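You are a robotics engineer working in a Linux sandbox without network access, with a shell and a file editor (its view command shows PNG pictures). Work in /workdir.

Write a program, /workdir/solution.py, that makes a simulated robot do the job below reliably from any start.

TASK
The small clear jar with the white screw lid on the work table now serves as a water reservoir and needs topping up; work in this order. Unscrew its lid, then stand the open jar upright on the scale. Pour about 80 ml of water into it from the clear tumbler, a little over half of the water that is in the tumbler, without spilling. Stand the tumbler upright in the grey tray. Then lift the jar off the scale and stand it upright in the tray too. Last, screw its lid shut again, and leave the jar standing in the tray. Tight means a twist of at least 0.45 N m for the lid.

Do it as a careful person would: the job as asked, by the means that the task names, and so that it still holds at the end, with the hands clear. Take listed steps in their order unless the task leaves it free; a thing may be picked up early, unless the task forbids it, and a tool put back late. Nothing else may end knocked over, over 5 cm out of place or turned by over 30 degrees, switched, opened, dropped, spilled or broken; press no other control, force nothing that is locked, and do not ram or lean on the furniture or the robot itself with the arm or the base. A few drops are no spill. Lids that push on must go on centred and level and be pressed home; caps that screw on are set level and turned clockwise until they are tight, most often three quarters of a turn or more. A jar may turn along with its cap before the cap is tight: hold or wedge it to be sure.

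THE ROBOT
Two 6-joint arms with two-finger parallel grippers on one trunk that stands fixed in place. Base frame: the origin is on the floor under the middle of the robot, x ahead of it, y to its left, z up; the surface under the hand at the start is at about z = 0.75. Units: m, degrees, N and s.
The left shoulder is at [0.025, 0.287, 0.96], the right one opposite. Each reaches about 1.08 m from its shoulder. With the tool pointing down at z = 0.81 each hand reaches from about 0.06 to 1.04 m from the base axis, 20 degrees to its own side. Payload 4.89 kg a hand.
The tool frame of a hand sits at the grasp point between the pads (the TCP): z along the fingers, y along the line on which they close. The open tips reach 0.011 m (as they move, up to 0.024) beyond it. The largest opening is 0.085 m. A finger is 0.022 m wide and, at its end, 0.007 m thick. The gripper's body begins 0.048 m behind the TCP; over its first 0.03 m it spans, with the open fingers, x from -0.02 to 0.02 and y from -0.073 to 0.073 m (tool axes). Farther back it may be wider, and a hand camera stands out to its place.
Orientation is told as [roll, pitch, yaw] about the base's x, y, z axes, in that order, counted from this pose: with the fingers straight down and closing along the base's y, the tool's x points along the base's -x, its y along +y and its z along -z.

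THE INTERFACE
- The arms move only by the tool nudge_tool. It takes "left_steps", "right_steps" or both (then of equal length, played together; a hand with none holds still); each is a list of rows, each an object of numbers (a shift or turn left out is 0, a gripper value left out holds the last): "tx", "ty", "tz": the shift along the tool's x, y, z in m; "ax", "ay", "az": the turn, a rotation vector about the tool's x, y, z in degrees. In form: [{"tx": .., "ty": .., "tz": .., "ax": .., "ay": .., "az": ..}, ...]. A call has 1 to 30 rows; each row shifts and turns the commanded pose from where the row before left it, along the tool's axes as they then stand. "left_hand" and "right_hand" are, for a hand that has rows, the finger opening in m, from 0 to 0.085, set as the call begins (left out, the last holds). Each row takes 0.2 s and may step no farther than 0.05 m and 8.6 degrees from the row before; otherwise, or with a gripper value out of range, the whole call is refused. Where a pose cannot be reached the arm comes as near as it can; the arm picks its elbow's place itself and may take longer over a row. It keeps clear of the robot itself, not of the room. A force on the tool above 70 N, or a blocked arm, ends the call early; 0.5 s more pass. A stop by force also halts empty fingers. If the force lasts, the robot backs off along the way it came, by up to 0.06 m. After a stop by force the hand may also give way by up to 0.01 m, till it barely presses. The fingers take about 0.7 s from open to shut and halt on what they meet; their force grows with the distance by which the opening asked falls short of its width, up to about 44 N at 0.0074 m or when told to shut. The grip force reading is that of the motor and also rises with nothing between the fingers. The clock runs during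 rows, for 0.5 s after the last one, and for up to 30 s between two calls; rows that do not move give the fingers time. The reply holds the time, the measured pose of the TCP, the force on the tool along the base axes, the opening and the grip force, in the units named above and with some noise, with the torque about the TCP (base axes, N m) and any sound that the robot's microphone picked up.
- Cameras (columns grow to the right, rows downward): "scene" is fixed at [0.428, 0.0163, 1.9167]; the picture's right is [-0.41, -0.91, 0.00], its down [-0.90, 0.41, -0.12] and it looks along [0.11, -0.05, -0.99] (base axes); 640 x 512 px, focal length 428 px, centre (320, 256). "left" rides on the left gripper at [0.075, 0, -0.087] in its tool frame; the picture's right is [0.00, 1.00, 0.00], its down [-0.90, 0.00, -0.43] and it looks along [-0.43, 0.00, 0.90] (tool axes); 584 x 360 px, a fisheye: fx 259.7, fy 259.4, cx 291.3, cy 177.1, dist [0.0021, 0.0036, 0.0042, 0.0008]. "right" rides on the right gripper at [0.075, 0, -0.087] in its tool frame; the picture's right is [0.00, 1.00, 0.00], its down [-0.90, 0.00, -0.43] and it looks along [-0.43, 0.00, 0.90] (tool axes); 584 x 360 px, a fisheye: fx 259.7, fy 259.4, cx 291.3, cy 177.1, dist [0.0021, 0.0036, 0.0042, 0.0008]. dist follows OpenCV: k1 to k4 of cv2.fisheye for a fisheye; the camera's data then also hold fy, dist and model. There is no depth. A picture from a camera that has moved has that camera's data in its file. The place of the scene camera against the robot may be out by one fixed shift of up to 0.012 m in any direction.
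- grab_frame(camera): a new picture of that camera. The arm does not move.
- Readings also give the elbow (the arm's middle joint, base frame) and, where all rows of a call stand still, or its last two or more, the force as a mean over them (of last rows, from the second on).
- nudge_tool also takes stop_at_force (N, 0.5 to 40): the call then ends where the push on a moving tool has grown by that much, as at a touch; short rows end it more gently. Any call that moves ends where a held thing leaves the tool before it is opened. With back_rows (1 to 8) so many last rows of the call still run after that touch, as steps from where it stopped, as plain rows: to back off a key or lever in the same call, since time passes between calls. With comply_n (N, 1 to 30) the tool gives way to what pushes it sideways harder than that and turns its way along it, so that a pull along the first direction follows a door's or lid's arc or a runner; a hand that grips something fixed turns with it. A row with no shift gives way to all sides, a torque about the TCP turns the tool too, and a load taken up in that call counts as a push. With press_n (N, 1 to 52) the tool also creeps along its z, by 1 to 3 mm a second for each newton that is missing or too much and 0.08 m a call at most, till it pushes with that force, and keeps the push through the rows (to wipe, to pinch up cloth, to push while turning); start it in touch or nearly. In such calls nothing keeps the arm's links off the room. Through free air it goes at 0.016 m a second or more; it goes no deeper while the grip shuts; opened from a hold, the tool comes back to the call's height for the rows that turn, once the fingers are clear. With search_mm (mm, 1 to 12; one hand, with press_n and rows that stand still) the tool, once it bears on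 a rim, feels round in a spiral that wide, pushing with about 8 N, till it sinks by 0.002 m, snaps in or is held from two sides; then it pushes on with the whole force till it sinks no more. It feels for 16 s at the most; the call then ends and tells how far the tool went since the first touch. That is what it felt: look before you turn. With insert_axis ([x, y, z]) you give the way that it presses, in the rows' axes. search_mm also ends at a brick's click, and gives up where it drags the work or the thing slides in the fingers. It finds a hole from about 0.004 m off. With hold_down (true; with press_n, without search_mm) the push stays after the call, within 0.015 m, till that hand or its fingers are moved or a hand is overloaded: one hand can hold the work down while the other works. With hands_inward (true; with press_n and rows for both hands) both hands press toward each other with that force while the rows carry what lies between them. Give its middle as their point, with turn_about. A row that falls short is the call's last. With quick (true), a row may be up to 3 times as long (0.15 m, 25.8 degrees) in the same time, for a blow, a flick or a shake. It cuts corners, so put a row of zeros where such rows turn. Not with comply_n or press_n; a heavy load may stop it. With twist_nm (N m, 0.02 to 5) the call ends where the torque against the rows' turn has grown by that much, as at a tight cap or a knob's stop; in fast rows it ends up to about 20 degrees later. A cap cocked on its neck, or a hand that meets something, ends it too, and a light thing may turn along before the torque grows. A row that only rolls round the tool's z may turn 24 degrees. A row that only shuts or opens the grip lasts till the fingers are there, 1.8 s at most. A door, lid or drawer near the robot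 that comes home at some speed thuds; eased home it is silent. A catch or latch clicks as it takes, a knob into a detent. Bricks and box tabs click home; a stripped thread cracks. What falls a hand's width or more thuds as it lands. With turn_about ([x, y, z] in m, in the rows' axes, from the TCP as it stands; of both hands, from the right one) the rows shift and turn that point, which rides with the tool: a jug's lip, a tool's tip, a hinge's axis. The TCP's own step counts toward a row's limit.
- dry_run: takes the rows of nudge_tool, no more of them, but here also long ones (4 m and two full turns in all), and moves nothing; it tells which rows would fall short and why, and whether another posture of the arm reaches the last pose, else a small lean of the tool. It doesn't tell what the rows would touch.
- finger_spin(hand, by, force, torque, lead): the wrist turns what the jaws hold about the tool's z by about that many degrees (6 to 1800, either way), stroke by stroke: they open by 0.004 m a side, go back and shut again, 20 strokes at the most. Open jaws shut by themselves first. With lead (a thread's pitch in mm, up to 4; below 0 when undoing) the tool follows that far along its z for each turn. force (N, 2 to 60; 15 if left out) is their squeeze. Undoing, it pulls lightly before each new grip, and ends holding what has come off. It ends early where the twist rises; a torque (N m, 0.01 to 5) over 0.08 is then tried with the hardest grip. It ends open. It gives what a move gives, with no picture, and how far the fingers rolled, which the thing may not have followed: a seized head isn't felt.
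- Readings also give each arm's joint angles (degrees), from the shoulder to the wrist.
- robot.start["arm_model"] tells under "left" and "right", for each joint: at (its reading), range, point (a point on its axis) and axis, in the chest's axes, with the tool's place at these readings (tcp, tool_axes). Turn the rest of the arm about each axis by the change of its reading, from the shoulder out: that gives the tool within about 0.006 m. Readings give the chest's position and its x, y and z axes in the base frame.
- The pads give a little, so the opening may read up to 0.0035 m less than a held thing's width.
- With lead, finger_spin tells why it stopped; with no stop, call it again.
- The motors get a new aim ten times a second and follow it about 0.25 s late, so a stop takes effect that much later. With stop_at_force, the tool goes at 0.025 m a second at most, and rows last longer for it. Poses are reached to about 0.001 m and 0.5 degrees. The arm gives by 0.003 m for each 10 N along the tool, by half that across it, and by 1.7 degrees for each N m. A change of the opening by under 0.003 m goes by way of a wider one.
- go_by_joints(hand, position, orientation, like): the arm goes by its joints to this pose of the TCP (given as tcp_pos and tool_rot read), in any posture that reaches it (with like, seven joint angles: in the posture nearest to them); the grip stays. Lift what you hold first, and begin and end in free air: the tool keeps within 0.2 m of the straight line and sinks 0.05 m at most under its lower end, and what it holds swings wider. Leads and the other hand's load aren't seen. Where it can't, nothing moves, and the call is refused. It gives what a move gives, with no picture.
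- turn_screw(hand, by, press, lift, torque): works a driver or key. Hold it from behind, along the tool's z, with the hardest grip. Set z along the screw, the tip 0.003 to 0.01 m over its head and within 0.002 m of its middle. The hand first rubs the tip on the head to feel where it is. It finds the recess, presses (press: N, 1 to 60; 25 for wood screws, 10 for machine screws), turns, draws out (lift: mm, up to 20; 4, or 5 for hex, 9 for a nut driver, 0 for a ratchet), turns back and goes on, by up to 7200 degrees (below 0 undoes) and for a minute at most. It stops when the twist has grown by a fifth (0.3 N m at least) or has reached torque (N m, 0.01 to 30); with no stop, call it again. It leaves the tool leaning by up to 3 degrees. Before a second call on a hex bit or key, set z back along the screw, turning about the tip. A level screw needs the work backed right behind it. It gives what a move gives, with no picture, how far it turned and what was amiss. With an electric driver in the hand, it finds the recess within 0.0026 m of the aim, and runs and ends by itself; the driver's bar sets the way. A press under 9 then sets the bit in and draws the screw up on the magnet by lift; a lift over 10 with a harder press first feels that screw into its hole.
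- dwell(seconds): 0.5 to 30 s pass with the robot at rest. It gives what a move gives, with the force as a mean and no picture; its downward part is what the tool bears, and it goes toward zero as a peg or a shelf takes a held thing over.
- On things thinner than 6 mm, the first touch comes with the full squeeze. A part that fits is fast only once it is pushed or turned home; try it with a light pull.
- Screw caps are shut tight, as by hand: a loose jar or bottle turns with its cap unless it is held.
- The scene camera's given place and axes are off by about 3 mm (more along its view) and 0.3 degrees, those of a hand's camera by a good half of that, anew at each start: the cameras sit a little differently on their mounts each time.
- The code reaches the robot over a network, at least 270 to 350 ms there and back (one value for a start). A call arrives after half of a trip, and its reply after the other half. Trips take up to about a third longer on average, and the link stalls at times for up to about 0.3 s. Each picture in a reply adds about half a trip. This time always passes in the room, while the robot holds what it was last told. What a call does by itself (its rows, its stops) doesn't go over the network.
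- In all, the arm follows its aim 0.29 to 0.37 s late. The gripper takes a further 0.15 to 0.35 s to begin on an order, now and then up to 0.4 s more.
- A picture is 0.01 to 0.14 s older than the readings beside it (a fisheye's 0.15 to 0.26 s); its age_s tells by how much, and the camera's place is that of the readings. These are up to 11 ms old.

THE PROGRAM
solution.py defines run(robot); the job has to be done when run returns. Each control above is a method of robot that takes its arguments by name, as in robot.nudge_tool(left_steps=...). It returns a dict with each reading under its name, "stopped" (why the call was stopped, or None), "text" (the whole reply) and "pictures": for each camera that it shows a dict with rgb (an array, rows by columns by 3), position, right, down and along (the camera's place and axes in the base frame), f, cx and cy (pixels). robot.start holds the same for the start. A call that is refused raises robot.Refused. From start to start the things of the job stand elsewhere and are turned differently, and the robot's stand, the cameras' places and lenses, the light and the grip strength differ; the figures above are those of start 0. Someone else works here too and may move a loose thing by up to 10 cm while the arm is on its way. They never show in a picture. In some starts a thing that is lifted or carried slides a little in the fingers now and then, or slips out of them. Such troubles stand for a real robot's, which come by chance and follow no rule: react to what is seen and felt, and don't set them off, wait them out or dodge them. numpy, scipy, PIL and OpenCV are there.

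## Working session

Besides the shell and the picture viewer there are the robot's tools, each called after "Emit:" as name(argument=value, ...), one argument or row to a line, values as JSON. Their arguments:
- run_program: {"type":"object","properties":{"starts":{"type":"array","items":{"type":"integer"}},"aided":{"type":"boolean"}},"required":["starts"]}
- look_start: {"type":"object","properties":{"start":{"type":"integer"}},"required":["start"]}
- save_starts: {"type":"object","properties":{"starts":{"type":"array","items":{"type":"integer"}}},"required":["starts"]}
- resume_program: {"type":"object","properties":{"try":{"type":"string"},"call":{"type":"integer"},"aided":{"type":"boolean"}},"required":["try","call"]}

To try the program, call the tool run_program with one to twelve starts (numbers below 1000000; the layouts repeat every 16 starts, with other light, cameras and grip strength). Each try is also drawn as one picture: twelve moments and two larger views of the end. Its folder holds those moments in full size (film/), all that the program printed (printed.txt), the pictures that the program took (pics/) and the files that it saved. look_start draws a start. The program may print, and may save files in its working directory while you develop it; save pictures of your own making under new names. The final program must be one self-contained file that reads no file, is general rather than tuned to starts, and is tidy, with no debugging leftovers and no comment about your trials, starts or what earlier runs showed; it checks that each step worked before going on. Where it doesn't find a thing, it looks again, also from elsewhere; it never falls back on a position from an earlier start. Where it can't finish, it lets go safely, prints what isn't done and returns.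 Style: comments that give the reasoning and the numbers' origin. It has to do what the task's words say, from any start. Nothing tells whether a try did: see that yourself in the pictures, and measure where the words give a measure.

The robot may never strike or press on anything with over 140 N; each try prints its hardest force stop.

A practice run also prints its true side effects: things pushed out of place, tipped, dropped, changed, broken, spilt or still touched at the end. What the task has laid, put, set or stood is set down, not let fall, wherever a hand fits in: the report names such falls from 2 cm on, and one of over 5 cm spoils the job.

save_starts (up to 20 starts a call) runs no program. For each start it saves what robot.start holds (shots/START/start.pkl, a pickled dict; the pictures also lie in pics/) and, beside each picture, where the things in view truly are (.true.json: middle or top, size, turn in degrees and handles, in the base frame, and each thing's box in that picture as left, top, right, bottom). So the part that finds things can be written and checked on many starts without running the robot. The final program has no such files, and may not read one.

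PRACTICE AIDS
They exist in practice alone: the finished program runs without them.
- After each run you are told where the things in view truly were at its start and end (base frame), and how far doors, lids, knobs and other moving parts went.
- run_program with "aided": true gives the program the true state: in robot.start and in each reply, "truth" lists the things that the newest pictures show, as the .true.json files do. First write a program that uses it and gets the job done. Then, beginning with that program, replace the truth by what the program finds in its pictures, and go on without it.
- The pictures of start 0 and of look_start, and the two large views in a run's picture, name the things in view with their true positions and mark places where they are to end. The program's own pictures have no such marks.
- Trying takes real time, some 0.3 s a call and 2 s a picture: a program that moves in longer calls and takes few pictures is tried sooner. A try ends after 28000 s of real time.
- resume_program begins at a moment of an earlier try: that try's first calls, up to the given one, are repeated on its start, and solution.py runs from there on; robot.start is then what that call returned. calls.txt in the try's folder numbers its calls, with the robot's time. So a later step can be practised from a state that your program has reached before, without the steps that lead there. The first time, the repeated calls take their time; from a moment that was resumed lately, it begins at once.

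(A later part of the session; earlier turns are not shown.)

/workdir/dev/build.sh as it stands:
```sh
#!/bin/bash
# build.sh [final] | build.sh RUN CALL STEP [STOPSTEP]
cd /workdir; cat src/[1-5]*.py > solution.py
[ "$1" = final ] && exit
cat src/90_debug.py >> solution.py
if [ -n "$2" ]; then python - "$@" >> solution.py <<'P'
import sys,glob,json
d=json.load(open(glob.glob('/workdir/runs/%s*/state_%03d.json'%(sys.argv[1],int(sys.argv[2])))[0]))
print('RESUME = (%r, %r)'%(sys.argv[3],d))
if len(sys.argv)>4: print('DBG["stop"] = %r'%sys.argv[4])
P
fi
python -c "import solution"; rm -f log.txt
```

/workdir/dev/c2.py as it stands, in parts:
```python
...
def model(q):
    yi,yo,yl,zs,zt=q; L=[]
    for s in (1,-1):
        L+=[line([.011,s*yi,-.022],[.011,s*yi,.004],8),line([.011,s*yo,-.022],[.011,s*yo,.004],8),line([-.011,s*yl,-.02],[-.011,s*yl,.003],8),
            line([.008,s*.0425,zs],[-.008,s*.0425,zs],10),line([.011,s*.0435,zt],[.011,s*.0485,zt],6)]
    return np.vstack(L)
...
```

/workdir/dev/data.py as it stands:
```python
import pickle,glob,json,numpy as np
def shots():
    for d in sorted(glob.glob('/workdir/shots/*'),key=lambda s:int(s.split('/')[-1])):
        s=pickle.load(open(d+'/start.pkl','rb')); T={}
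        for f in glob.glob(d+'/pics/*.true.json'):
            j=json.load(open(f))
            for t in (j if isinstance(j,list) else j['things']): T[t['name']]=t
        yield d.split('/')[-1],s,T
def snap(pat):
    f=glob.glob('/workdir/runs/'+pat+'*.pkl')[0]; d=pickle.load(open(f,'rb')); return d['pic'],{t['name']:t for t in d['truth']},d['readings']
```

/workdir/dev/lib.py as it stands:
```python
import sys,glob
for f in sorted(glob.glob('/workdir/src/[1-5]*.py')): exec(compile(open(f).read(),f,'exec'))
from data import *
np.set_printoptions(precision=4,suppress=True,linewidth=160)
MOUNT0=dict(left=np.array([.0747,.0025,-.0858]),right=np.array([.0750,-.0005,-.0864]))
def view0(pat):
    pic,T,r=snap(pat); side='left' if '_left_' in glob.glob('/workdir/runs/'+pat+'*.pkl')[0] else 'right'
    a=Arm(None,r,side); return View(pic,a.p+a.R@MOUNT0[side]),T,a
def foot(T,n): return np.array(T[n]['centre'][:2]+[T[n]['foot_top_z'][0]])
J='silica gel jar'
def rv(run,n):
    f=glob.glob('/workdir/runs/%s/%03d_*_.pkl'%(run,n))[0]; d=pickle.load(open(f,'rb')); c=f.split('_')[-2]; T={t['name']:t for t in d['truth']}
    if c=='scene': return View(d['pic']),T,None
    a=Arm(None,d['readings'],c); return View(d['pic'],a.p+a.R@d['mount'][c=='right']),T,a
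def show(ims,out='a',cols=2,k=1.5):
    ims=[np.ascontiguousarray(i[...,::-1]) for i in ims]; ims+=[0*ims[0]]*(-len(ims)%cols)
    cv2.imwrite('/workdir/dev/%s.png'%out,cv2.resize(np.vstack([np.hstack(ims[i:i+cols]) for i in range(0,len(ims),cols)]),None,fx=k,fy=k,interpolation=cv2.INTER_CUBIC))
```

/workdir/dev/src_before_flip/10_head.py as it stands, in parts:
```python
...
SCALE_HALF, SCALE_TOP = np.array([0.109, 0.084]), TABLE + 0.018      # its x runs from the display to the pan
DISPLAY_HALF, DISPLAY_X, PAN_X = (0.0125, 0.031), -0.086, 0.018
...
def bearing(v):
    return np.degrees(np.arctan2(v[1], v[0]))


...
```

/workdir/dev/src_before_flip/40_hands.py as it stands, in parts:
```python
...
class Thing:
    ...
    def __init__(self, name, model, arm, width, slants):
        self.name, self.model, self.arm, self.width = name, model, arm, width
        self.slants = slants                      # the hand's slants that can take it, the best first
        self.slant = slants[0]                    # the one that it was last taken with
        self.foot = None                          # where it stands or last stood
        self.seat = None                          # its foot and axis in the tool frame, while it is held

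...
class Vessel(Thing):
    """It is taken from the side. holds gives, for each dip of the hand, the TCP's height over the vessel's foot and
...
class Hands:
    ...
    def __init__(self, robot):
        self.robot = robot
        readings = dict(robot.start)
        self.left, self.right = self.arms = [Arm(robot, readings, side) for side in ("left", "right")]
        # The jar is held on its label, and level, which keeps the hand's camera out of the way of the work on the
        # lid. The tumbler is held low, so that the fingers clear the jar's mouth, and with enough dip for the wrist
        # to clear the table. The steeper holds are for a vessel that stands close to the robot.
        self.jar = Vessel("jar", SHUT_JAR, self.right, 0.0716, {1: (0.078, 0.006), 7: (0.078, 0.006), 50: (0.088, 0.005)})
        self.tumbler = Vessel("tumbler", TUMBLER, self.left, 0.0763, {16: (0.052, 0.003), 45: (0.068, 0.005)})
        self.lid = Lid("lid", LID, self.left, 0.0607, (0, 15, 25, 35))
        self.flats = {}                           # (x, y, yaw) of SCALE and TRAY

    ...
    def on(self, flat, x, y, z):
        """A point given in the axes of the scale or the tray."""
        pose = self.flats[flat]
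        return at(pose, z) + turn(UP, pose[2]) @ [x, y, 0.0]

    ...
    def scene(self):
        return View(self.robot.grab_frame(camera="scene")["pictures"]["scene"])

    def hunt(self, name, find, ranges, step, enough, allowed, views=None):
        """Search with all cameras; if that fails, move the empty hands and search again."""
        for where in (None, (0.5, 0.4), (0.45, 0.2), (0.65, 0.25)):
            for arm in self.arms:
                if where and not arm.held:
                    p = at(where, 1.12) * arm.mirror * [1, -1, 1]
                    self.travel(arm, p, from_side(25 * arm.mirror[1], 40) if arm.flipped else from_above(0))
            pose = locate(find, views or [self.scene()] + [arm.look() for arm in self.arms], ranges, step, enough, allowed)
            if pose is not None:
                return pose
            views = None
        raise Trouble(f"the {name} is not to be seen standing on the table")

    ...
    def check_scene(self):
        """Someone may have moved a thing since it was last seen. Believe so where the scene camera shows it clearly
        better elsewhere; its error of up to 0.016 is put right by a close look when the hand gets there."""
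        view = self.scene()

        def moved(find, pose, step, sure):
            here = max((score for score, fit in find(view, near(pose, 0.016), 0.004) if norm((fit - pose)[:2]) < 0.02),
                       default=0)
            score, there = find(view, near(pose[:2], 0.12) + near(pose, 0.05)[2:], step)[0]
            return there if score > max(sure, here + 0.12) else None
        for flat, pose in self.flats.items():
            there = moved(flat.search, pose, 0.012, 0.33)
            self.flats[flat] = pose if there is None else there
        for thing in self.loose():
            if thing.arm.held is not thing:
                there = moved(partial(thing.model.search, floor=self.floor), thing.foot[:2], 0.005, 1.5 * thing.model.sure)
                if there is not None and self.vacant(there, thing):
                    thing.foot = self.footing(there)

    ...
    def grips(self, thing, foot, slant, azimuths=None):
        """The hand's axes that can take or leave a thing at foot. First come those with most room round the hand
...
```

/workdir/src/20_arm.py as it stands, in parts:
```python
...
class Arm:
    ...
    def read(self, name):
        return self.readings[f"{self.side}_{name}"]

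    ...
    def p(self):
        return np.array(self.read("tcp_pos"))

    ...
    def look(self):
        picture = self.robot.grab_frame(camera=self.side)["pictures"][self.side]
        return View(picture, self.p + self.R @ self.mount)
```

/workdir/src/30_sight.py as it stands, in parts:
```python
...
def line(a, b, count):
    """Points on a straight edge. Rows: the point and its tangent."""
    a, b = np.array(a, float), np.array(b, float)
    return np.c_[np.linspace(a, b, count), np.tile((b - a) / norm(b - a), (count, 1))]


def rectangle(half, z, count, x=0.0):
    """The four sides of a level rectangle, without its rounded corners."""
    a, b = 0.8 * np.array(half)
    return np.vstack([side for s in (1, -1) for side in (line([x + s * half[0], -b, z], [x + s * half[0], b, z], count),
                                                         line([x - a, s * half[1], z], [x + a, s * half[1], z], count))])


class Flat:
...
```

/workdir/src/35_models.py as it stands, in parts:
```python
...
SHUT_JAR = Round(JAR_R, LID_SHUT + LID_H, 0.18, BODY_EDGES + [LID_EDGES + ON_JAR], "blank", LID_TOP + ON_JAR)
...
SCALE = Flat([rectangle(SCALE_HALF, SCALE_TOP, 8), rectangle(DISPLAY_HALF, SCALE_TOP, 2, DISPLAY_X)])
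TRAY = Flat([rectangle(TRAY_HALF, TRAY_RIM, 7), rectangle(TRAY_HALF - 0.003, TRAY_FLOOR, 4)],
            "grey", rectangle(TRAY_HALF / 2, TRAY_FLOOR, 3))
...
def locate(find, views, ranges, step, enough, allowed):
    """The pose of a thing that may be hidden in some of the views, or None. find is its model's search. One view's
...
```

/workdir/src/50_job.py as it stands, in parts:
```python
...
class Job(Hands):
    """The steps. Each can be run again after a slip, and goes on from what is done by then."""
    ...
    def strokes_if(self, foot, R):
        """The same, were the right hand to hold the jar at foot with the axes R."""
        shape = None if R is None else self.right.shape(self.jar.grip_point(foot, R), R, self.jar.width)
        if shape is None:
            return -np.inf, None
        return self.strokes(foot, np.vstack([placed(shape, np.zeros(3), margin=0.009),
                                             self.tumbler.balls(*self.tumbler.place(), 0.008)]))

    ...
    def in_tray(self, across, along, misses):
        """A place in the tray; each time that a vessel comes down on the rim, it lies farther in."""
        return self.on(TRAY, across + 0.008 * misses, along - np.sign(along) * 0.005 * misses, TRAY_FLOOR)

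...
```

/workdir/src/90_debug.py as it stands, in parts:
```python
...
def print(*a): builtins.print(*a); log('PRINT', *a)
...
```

```bash
cd /workdir; python - <<'E'
def sub(f,a,b):
    s=open(f).read(); assert s.count(a)==1,(f,a,s.count(a)); open(f,'w').write(s.replace(a,b))
sub('src/30_sight.py','''    a, b = 0.8 * np.array(half)
    return np.vstack([side for s in (1, -1) for side in (line([x + s * half[0], -b, z], [x + s * half[0], b, z], count),
                                                         line([x - a, s * half[1], z], [x + a, s * half[1], z], count))])
''','''    a, b = 0.8 * np.array(half)
    return np.vstack([side for s in (1, -1) for side in (
        line([x + s * half[0], -b, z], [x + s * half[0], b, z], count),
        line([x - a, s * half[1], z], [x + a, s * half[1], z], count))])
''')
sub('src/40_hands.py','''        self.jar = Vessel("jar", SHUT_JAR, self.right, 0.0716, {1: (0.078, 0.006), 7: (0.078, 0.006), 50: (0.088, 0.005)})
''','''        self.jar = Vessel("jar", SHUT_JAR, self.right, 0.0716,
                          {1: (0.078, 0.006), 7: (0.078, 0.006), 50: (0.088, 0.005)})
''')
sub('src/40_hands.py','''            pose = locate(find, views or [self.scene()] + [arm.look() for arm in self.arms], ranges, step, enough, allowed)
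''','''            views = views or [self.scene()] + [arm.look() for arm in self.arms]
            pose = locate(find, views, ranges, step, enough, allowed)
''')
sub('src/40_hands.py','''                there = moved(partial(thing.model.search, floor=self.floor), thing.foot[:2], 0.005, 1.5 * thing.model.sure)
''','''                find = partial(thing.model.search, floor=self.floor)
                there = moved(find, thing.foot[:2], 0.005, 1.5 * thing.model.sure)
''')
sub('src/40_hands.py','''        self.name, self.model, self.arm, self.width = name, model, arm, width
''','''        self.name, self.model, self.arm = name, model, arm
        self.width = width                        # what the opening reads with the fingers shut on it
''')
E
awk 'length>120{print FILENAME":"FNR": "length": "$0}' src/[1-5]*.py; bash dev/build.sh; cd dev; (python gen.py plain 0 12 > g0.txt 2>&1 &  python gen.py slip 100 112 > g1.txt 2>&1; wait); cut -c1-220 g0.txt g1.txt; nproc
```

```text
0 [0.05, 0.0] [0.49, -0.45] [0.39, 0.25] [1.01, 0.17, 5.51] ::  0 0 409s [8, 103, 35, 101, 32, 39, 79, 12] cpu 23 113 38 high 0.04 ['j1', (0, -115, 60), 't45', 't16', 'j1', (25, -65, 15), 'l25'] {} [] ['Done.']
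1 [0.0, 0.0] [0.49, -0.01] [0.45, 0.15] [0.93, 0.2, 0.92] ::  1 1 320s [8, 73, 33, 60, 31, 39, 63, 12] cpu 29 87 33 high 0.04 ['j1', (0, -115, 60), 't16', 'j1', (0, -115, 60), 'l0'] {} [] ['Done.']
2 [0.05, -0.05] [0.5, -0.07] [0.42, 0.12] [1.0, 0.05, -10.68] ::  2 2 351s [8, 75, 35, 64, 33, 38, 85, 12] cpu 18 99 33 high 0.04 ['j1', (0, -115, 60), 't16', 'j1', (25, -55, 5), 'l25'] {} [] ['Done.']
3 [0.05, -0.05] [0.54, -0.26] [0.43, 0.17] [0.98, 0.09, 0.4] ::  3 3 337s [8, 78, 38, 63, 32, 38, 69, 12] cpu 21 91 33 high 0.04 ['j1', (0, -115, 60), 't16', 'j1', (25, -70, 20), 'l25'] {} [] ['Done.']
4 [0.05, 0.05] [0.57, 0.12] [0.41, 0.22] [0.99, 0.26, -7.81] ::  4 4 336s [8, 77, 32, 66, 33, 38, 70, 13] cpu 20 91 33 high 0.04 ['j1', (0, -115, 60), 't16', 'j1', (15, -90, 30), 'l15'] {} [] ['Done.']
5 [0.05, 0.05] [0.53, -0.2] [0.4, 0.02] [1.01, 0.23, -6.37] ::  5 5 365s [8, 88, 39, 67, 33, 39, 78, 13] cpu 19 98 33 high 0.04 ['j7', (0, -85, 60), 't16', 'j1', (15, -65, 20), 'l15'] {'arms': (5, 'open_jar')} [] ['Done.
6 [0.0, 0.0] [0.46, -0.27] [0.44, 0.32] [0.95, 0.18, -4.08] ::  6 6 345s [8, 89, 40, 60, 32, 39, 64, 12] cpu 25 92 33 high 0.04 ['j7', (0, -85, 55), 't16', 'j1', (0, -115, 60), 'l0'] {} [] ['Done.']
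7 [0.05, 0.0] [0.55, -0.3] [0.47, 0.04] [0.99, 0.16, 1.28] ::  7 7 344s [8, 79, 40, 63, 32, 39, 71, 12] cpu 20 91 33 high 0.04 ['j1', (0, -115, 60), 't16', 'j1', (25, -75, 20), 'l25'] {} [] ['Done.']
8 [0.05, -0.05] [0.73, -0.34] [0.61, 0.22] [0.99, 0.09, -3.05] ::  8 8 350s [8, 101, 34, 54, 32, 39, 70, 12] cpu 20 97 34 high 0.04 ['j1', (0, -115, 60), 't16', 'j1', (25, -70, 20), 'l25'] {} [] ['Done.']
9 [0.0, 0.05] [0.44, -0.09] [0.56, 0.26] [0.96, 0.27, 10.04] ::  9 9 343s [8, 86, 38, 55, 32, 40, 72, 13] cpu 17 95 33 high 0.04 ['j7', (0, -70, 60), 't16', 'j1', (15, -95, 30), 'l15'] {'arms': (5, 'open_jar')} [] ['Done
10 [0.05, 0.05] [0.47, 0.04] [0.43, 0.19] [0.98, 0.24, 8.2] :: 10 10 336s [8, 76, 36, 65, 31, 38, 70, 12] cpu 14 91 33 high 0.04 ['j1', (0, -115, 60), 't16', 'j1', (15, -70, 30), 'l15'] {} [] ['Done.']
11 [-0.05, -0.05] [0.51, -0.32] [0.43, 0.15] [0.89, 0.04, 6.91] :: 11 11 337s [8, 90, 38, 58, 31, 39, 62, 11] cpu 20 91 33 high 0.04 ['j7', (0, -95, 45), 't16', 'j1', (15, -110, 35), 'l15'] {} [] ['Done.']
100 [0.05, 0.05] [0.6, -0.26] [0.4, 0.36] [1.0, 0.25, 9.85] :: 100 100 349s [8, 78, 60, 150, 32] cpu 17 97 36 high 0.04 ['j1', (0, -115, 60), 'j1', 't45', 't16', 't16', 'j1'] {} ['slip jar@jar_to_scale', 'slip tumbler@po
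101 [-0.05, 0.05] [0.37, 0.02] [0.48, 0.17] [0.88, 0.27, 1.77] :: 101 101 324s [8, 76, 36, 58, 31, 39, 63, 13] cpu 25 88 33 high 0.04 ['j1', (0, -115, 60), 't16', 'j1', (0, -115, 60), 'l0'] {} [] ['Done.']
102 [0.0, -0.05] [0.54, -0.07] [0.42, 0.15] [0.94, 0.17, 1.56] :: 102 102 324s [8, 76, 31, 61, 32, 40, 64, 12] cpu 26 88 33 high 0.04 ['j1', (0, -115, 60), 't16', 'j1', (0, -115, 60), 'l0'] {} [] ['Done.']
103 [0.0, -0.05] [0.42, -0.42] [0.58, 0.22] [0.93, 0.07, 3.88] :: 103 103 402s [8, 139, 49, 53, 31, 38, 72, 12] cpu 29 117 41 high 0.04 ['j50', 'j1', (0, -115, 60), (0, -115, 60), 'j1', 't16', 'j1', (15, -85, 35), 'l15']
104 [0.05, 0.05] [0.49, 0.02] [0.55, 0.21] [0.99, 0.24, -10.55] :: 104 104 334s [8, 76, 36, 59, 32, 38, 73, 12] cpu 21 91 33 high 0.04 ['j1', (0, -115, 60), 't16', 'j1', (15, -85, 35), 'l15'] {} [] ['Done.']
105 [-0.05, 0.0] [0.37, 0.02] [0.44, 0.18] [0.89, 0.16, 5.61] :: 105 105 393s [8, 77, 36, 106, 54, 39, 63, 12] cpu 28 111 44 high 0.04 ['j1', (0, -115, 60), 't16', 't16', 't16', 'j1', (0, -115, 60), 'l0'] {} ['slip tumbl
106 [0.0, 0.05] [0.36, -0.35] [0.47, 0.36] [0.93, 0.18, -7.4] :: 106 106 363s [8, 115, 35, 60, 32, 38, 64, 12] cpu 26 99 37 high 0.04 ['j50', 'j1', (0, -115, 60), 't16', 'j1', (0, -115, 60), 'l0'] {} ['slip jar@open_jar'
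107 [-0.05, 0.0] [0.46, -0.19] [0.5, 0.13] [0.88, 0.14, 11.75] :: 107 107 338s [8, 89, 37, 56, 30, 38] cpu 25 98 39 high 0.04 ['j7', (0, -75, 60), 't16', 'j1', (0, -115, 60), 'l0', 'l0', 'l0'] {} ['slip lid@shut_jar', 'h
108 [-0.05, 0.05] [0.5, -0.13] [0.45, 0.15] [0.88, 0.29, -7.5] :: 108 108 327s [8, 76, 35, 60, 32, 40, 62, 13] cpu 23 88 33 high 0.04 ['j1', (0, -115, 60), 't16', 'j1', (0, -115, 60), 'l0'] {} [] ['Done.']
109 [0.0, 0.0] [0.41, -0.39] [0.48, 0.15] [0.96, 0.24, 0.49] :: 109 109 409s [8, 119, 73, 59, 33, 41, 64, 13] cpu 27 118 43 high 0.04 ['j50', 'j1', (0, -115, 60), 'j1', 'j1', 't16', 'j1', (0, -115, 60), 'l0'] {} ['slip j
110 [0.0, 0.05] [0.52, -0.03] [0.48, 0.09] [0.96, 0.13, 4.86] :: 110 110 333s [8, 75, 33, 61, 32, 39, 73, 12] cpu 16 91 33 high 0.04 ['j1', (0, -115, 60), 't16', 'j1', (15, -85, 35), 'l15'] {} [] ['Done.']
111 [0.0, -0.05] [0.41, -0.24] [0.52, 0.18] [0.93, 0.16, 11.25] :: 111 111 378s [8, 115, 32, 56, 53, 39, 63, 12] cpu 22 107 41 high 0.04 ['j50', 'j1', (0, -115, 60), 't16', 't16', 'j1', (15, -105, 35), 'l15'] {} ['slip t
2
```

```bash
cd /workdir/dev; grep -v "'Done.'\]" g0.txt g1.txt | cut -c1-900; grep -n "def turn_lid_over\|lid\b" mock.py | head -30
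```

```text
g1.txt:100 [0.05, 0.05] [0.6, -0.26] [0.4, 0.36] [1.0, 0.25, 9.85] :: 100 100 349s [8, 78, 60, 150, 32] cpu 17 97 36 high 0.04 ['j1', (0, -115, 60), 'j1', 't45', 't16', 't16', 'j1'] {} ['slip jar@jar_to_scale', 'slip tumbler@pour'] ['The jar has slipped or shifted; taking it again.', 'The tumbler has slipped or shifted; taking it again.', 'Stopped: there is no room to set the jar down. Not done: stand the jar in the tray, screw the lid shut, leave the jar in the tray.']
g1.txt:107 [-0.05, 0.0] [0.46, -0.19] [0.5, 0.13] [0.88, 0.14, 11.75] :: 107 107 338s [8, 89, 37, 56, 30, 38] cpu 25 98 39 high 0.04 ['j7', (0, -75, 60), 't16', 'j1', (0, -115, 60), 'l0', 'l0', 'l0'] {} ['slip lid@shut_jar', 'hunt', 'slip lid@shut_jar', 'hunt'] ['The lid has slipped or shifted; taking it again.', 'The lid has slipped or shifted; taking it again.', "EXC shut_jar  in recover_lid\n    far_wall = 0.028 * np.array([[heading(bearing(lid.foot - view.eye) + a) for a in range(-50, 51, 20)]])\n                                                             ^^^^^^^^\nAttributeError: 'NoneType' object has no attribute 'eye'\n"]
10:        s.foot=dict(jar=at(T[J]['centre'],TABLE),tumbler=at(T['tumbler']['centre'],TABLE)); s.foot['lid']=s.foot['jar']+LID_SHUT*UP
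14:        if n=='lid' and norm((f-s.foot['jar'])[:2])<.02: return s.foot['jar'][2]+LID_LOOSE-PITCH*max(s.thread,0)/360
26:        M=dict(jar=(JAR_R,JAR_H),tumbler=(TUMBLER_R,TUMBLER_H),lid=(LID_R,LID_H))
41:                for t in(s.job.jar,s.job.tumbler,s.job.lid):
52:                if n=='lid' and s.on:
56:                        assert s.thread<=0,'lid torn off'; s.on=False
62:                    if n=='lid' and f[2]>.85: s.on=True; s.thread=0
63:                if n=='jar' and s.on: s.foot['lid']=s.foot['lid']+f-s.foot['jar']
68:                    if n=='jar' and s.on: s.foot['lid']=s.foot['lid']+dz
69:                    if n=='lid' and s.foot[n][2]>.85: s.on=True; s.thread=0
74:                        if f[0]>.345 and f[1]<s.scale[1]+.25 and norm(f-o)>.11 and norm(f-s.foot['lid'])>.09 and (np.abs((f-s.scale)[:2])>SCALE_HALF+.045).any() and gap(s.A[k].present_shape(),placed(upright_balls(.04,.12),f))>.01:
75:                            if m=='jar': s.foot['lid']=s.foot['lid']+f-s.foot[m]
105:    def lid_on_jar(s): s.right.look(); return s.robot.foot['lid'].copy() if s.robot.on else None
```

```bash
cd /workdir/dev; python - <<'E'
from lib import *
seen={}
for n,st,T in shots():
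    k=int(n)%16
    row=(np.round(T['kitchen scale pan']['top'][:2],3).tolist() if 'kitchen scale pan' in T else None, np.round(T['print tray']['top'][:2],3).tolist() if 'print tray' in T else None, T.get('print tray',{}).get('yaw'), np.round(T[J]['centre'][:2],3).tolist() if J in T else None, np.round(T['tumbler']['centre'][:2],3).tolist() if 'tumbler' in T else None)
    seen.setdefault(k,set()).add(str(row))
for k in sorted(seen): print(k,*seen[k],sep='\n   ')
E
```

```text
0
   ([0.728, 0.06], [0.937, 0.137], -86.0, [0.506, -0.427], [0.385, 0.084])
1
   ([0.728, 0.11], [0.935, 0.23], -90.0, [0.401, -0.178], [0.458, 0.12])
2
   ([0.728, 0.01], [0.935, 0.13], -90.0, [0.366, -0.283], [0.468, 0.052])
3
   ([0.728, 0.06], [0.933, 0.224], -95.0, [0.434, -0.3], [0.48, 0.128])
4
   ([0.728, 0.01], [0.957, 0.087], -84.0, [0.54, -0.245], [0.453, -0.025])
5
   ([0.728, 0.06], [0.935, 0.18], -90.0, [0.397, -0.016], [0.533, 0.029])
6
   ([0.728, 0.06], [0.935, 0.18], -90.0, [0.644, -0.302], [0.443, 0.022])
7
   ([0.728, 0.11], [0.935, 0.23], -90.0, [0.535, -0.259], [0.361, 0.129])
8
   ([0.728, 0.11], [0.953, 0.183], 79.0, [0.488, -0.085], [0.522, 0.282])
9
   ([0.678, 0.06], [0.904, 0.127], -89.0, [0.462, 0.042], [0.357, 0.163])
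10
   ([0.778, 0.01], [0.985, 0.13], -90.0, [0.593, -0.053], [0.411, 0.053])
11
   ([0.728, 0.06], [0.94, 0.192], -91.0, [0.414, -0.327], [0.59, 0.264])
12
   ([0.728, 0.06], [0.935, 0.18], -90.0, [0.397, -0.326], [0.368, 0.049])
13
   ([0.778, 0.01], [1.002, 0.027], 86.0, [0.501, -0.207], [0.557, 0.004])
14
   ([0.728, 0.11], [0.935, 0.23], -90.0, [0.652, -0.212], [0.501, 0.276])
15
   ([0.778, 0.06], [0.985, 0.18], -90.0, [0.439, -0.265], [0.488, 0.086])
```

```bash
cd /workdir/dev; cat > t12.py <<'E'
from lib import *
n,st,T=next(iter(shots()))
class Rb: start=st
j=Job(Rb())
r=j.left.readings
r['right_joint angles']=list(r['right_joint angles']); r['right_joint angles'][5]=-90
r['left_tcp_pos']=[.52,.47,1.12]
for x in (.985,1.0,1.01):
  for y in (.2,.23,.26,.28):
    out=[]
    for yaw in (-12,-6,0,6,12):
        j.flats={TRAY:np.array([x,y,yaw]),SCALE:np.array([.76,.11,0])}
        j.tumbler.foot=j.in_tray(-.02,.072,0); j.jar.foot=j.on(SCALE,PAN_X,0,SCALE_TOP); j.jar.slant=1
        plans=[]
        for k,(across, along, penalty) in enumerate(((-0.031, -0.035, 0), (-0.031, -0.055, 0), (-0.031, -0.075, 0),(-0.037, -0.082, 360))):
            w=j.in_tray(across,along,0)
            for R in j.grips(j.jar,w,1,(30,33,36,40,45)):
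                s=j.strokes_if(w,R); plans.append((s[0]-penalty,k,round(bearing(R[:,2])),s[1]))
        b=max(plans,default=None,key=lambda p:p[0])
        out.append('----' if b is None else '%d/%d/%s'%(b[1],b[2],b[3] and b[3][2]-b[3][1]))
    print(x,y,out)
E
python t12.py
```

```text
0.985 0.2 ['1/45/120', '1/45/115', '1/45/110', '0/36/100', '1/36/95']
0.985 0.23 ['2/45/125', '2/45/120', '2/45/110', '2/36/90', '3/36/95']
0.985 0.26 ['3/45/135', '3/40/125', '3/33/105', '----', '----']
0.985 0.28 ['----', '----', '----', '----', '----']
1.0 0.2 ['2/45/105', '1/40/95', '2/45/95', '2/36/85', '3/36/80']
1.0 0.23 ['2/40/105', '3/45/110', '3/40/95', '----', '----']
1.0 0.26 ['----', '----', '----', '----', '----']
1.0 0.28 ['----', '----', '----', '----', '----']
1.01 0.2 ['2/45/100', '2/36/90', '2/36/85', '3/36/80', '----']
1.01 0.23 ['3/40/105', '3/30/85', '----', '----', '----']
1.01 0.26 ['----', '----', '----', '----', '----']
1.01 0.28 ['----', '----', '----', '----', '----']
```

```bash
cd /workdir; bash dev/build.sh; sed -i 's/(-0.037, -0.082, 360))/(-0.037, -0.082, -360))/' solution.py; grep -n "0.082, -360" solution.py
```

```text
1405:                                       (-0.037, -0.082, -360)):
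```

Emit:
run_program(
  starts=[20015,20013],
  aided=true,
)

```text
start 20015: the program ran to its end; ended at 429 s after 146 calls; force stops 0; side effects: none; picture: runs/036_start20015/film.png
truly, at the start (base frame, m): silica gel jar middle [0.439, -0.265, 0.809], turned -140.0 degrees; kitchen scale pan top [0.778, 0.06, 0.768], turned -90.0 degrees; tumbler middle [0.488, 0.086, 0.796], turned -111.0 degrees; print tray top [0.985, 0.18, 0.753], turned -90.0 degrees; lid middle [0.439, -0.265, 0.864], turned -140.0 degrees; printed gear middle [0.69, -0.182, 0.759], turned -56.0 degrees; printed gear middle [0.71, -0.13, 0.759], turned -90.0 degrees
truly, at the end (base frame, m): silica gel jar middle [0.949, 0.097, 0.813], turned -87.0 degrees; kitchen scale pan top [0.778, 0.06, 0.768], turned -90.0 degrees; tumbler middle [0.965, 0.253, 0.8], turned -111.0 degrees; print tray top [0.985, 0.18, 0.753], turned -90.0 degrees; sanding block middle [0.71, -0.52, 0.765], turned 5.0 degrees; pliers middle [0.738, -0.408, 0.758], turned -20.0 degrees; marker pen middle [0.695, -0.66, 0.759], turned -78.0 degrees; sponge middle [0.885, -0.535, 0.766]; printed gear middle [0.69, -0.182, 0.759], turned -56.0 degrees; scrap cup middle [0.84, -0.67, 0.783], turned -90.0 degrees; printed gear middle [0.738, -0.175, 0.759], turned -73.0 degrees; support scrap middle [0.832, -0.684, 0.76], turned -50.0 degrees; support scrap middle [0.857, -0.67, 0.76], turned -10.0 degrees; printed gear middle [0.71, -0.13, 0.759], turned -90.0 degrees
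truly, parts that move: kitchen scale tare button slides from 0 (shut) to 2 (open) mm: -0 at the start, -0 to -0 on the way, -0 at the end
Poured 78 ml of 80.
Done.

start 20013: the program ran to its end; ended at 455 s after 183 calls; force stops 0; side effects: none; picture: runs/036_start20013/film.png
truly, at the start (base frame, m): silica gel jar middle [0.501, -0.207, 0.809], turned -143.0 degrees; kitchen scale pan top [0.778, 0.01, 0.768], turned -90.0 degrees; tumbler middle [0.557, 0.004, 0.796], turned -173.0 degrees; print tray top [1.002, 0.027, 0.753], turned 86.0 degrees; lid middle [0.501, -0.207, 0.864], turned -143.0 degrees; hex key middle [0.75, 0.21, 0.752], turned -10.0 degrees
truly, at the end (base frame, m): silica gel jar middle [0.964, -0.054, 0.813], turned -68.0 degrees; kitchen scale pan top [0.778, 0.01, 0.768], turned -90.0 degrees; tumbler middle [0.987, 0.101, 0.8], turned -163.0 degrees; print tray top [1.002, 0.027, 0.753], turned 87.0 degrees; pliers middle [0.738, -0.458, 0.758], turned -20.0 degrees; sanding block middle [0.71, -0.57, 0.765], turned 5.0 degrees; printed gear middle [0.69, -0.232, 0.759], turned -56.0 degrees; printed gear middle [0.738, -0.225, 0.759], turned -73.0 degrees; marker pen middle [0.695, -0.71, 0.759], turned -78.0 degrees; printed gear middle [0.71, -0.18, 0.759], turned -90.0 degrees; sponge middle [0.885, -0.585, 0.766]; scrap cup middle [0.84, -0.72, 0.783], turned -90.0 degrees
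truly, parts that move: kitchen scale tare button slides from 0 (shut) to 2 (open) mm: -0 at the start, -0 to -0 on the way, -0 at the end
Poured 80 ml of 80.
Done.
```

```bash
cd /workdir; bash dev/build.sh; grep -c "0.082, 360" solution.py
```

```text
1
```

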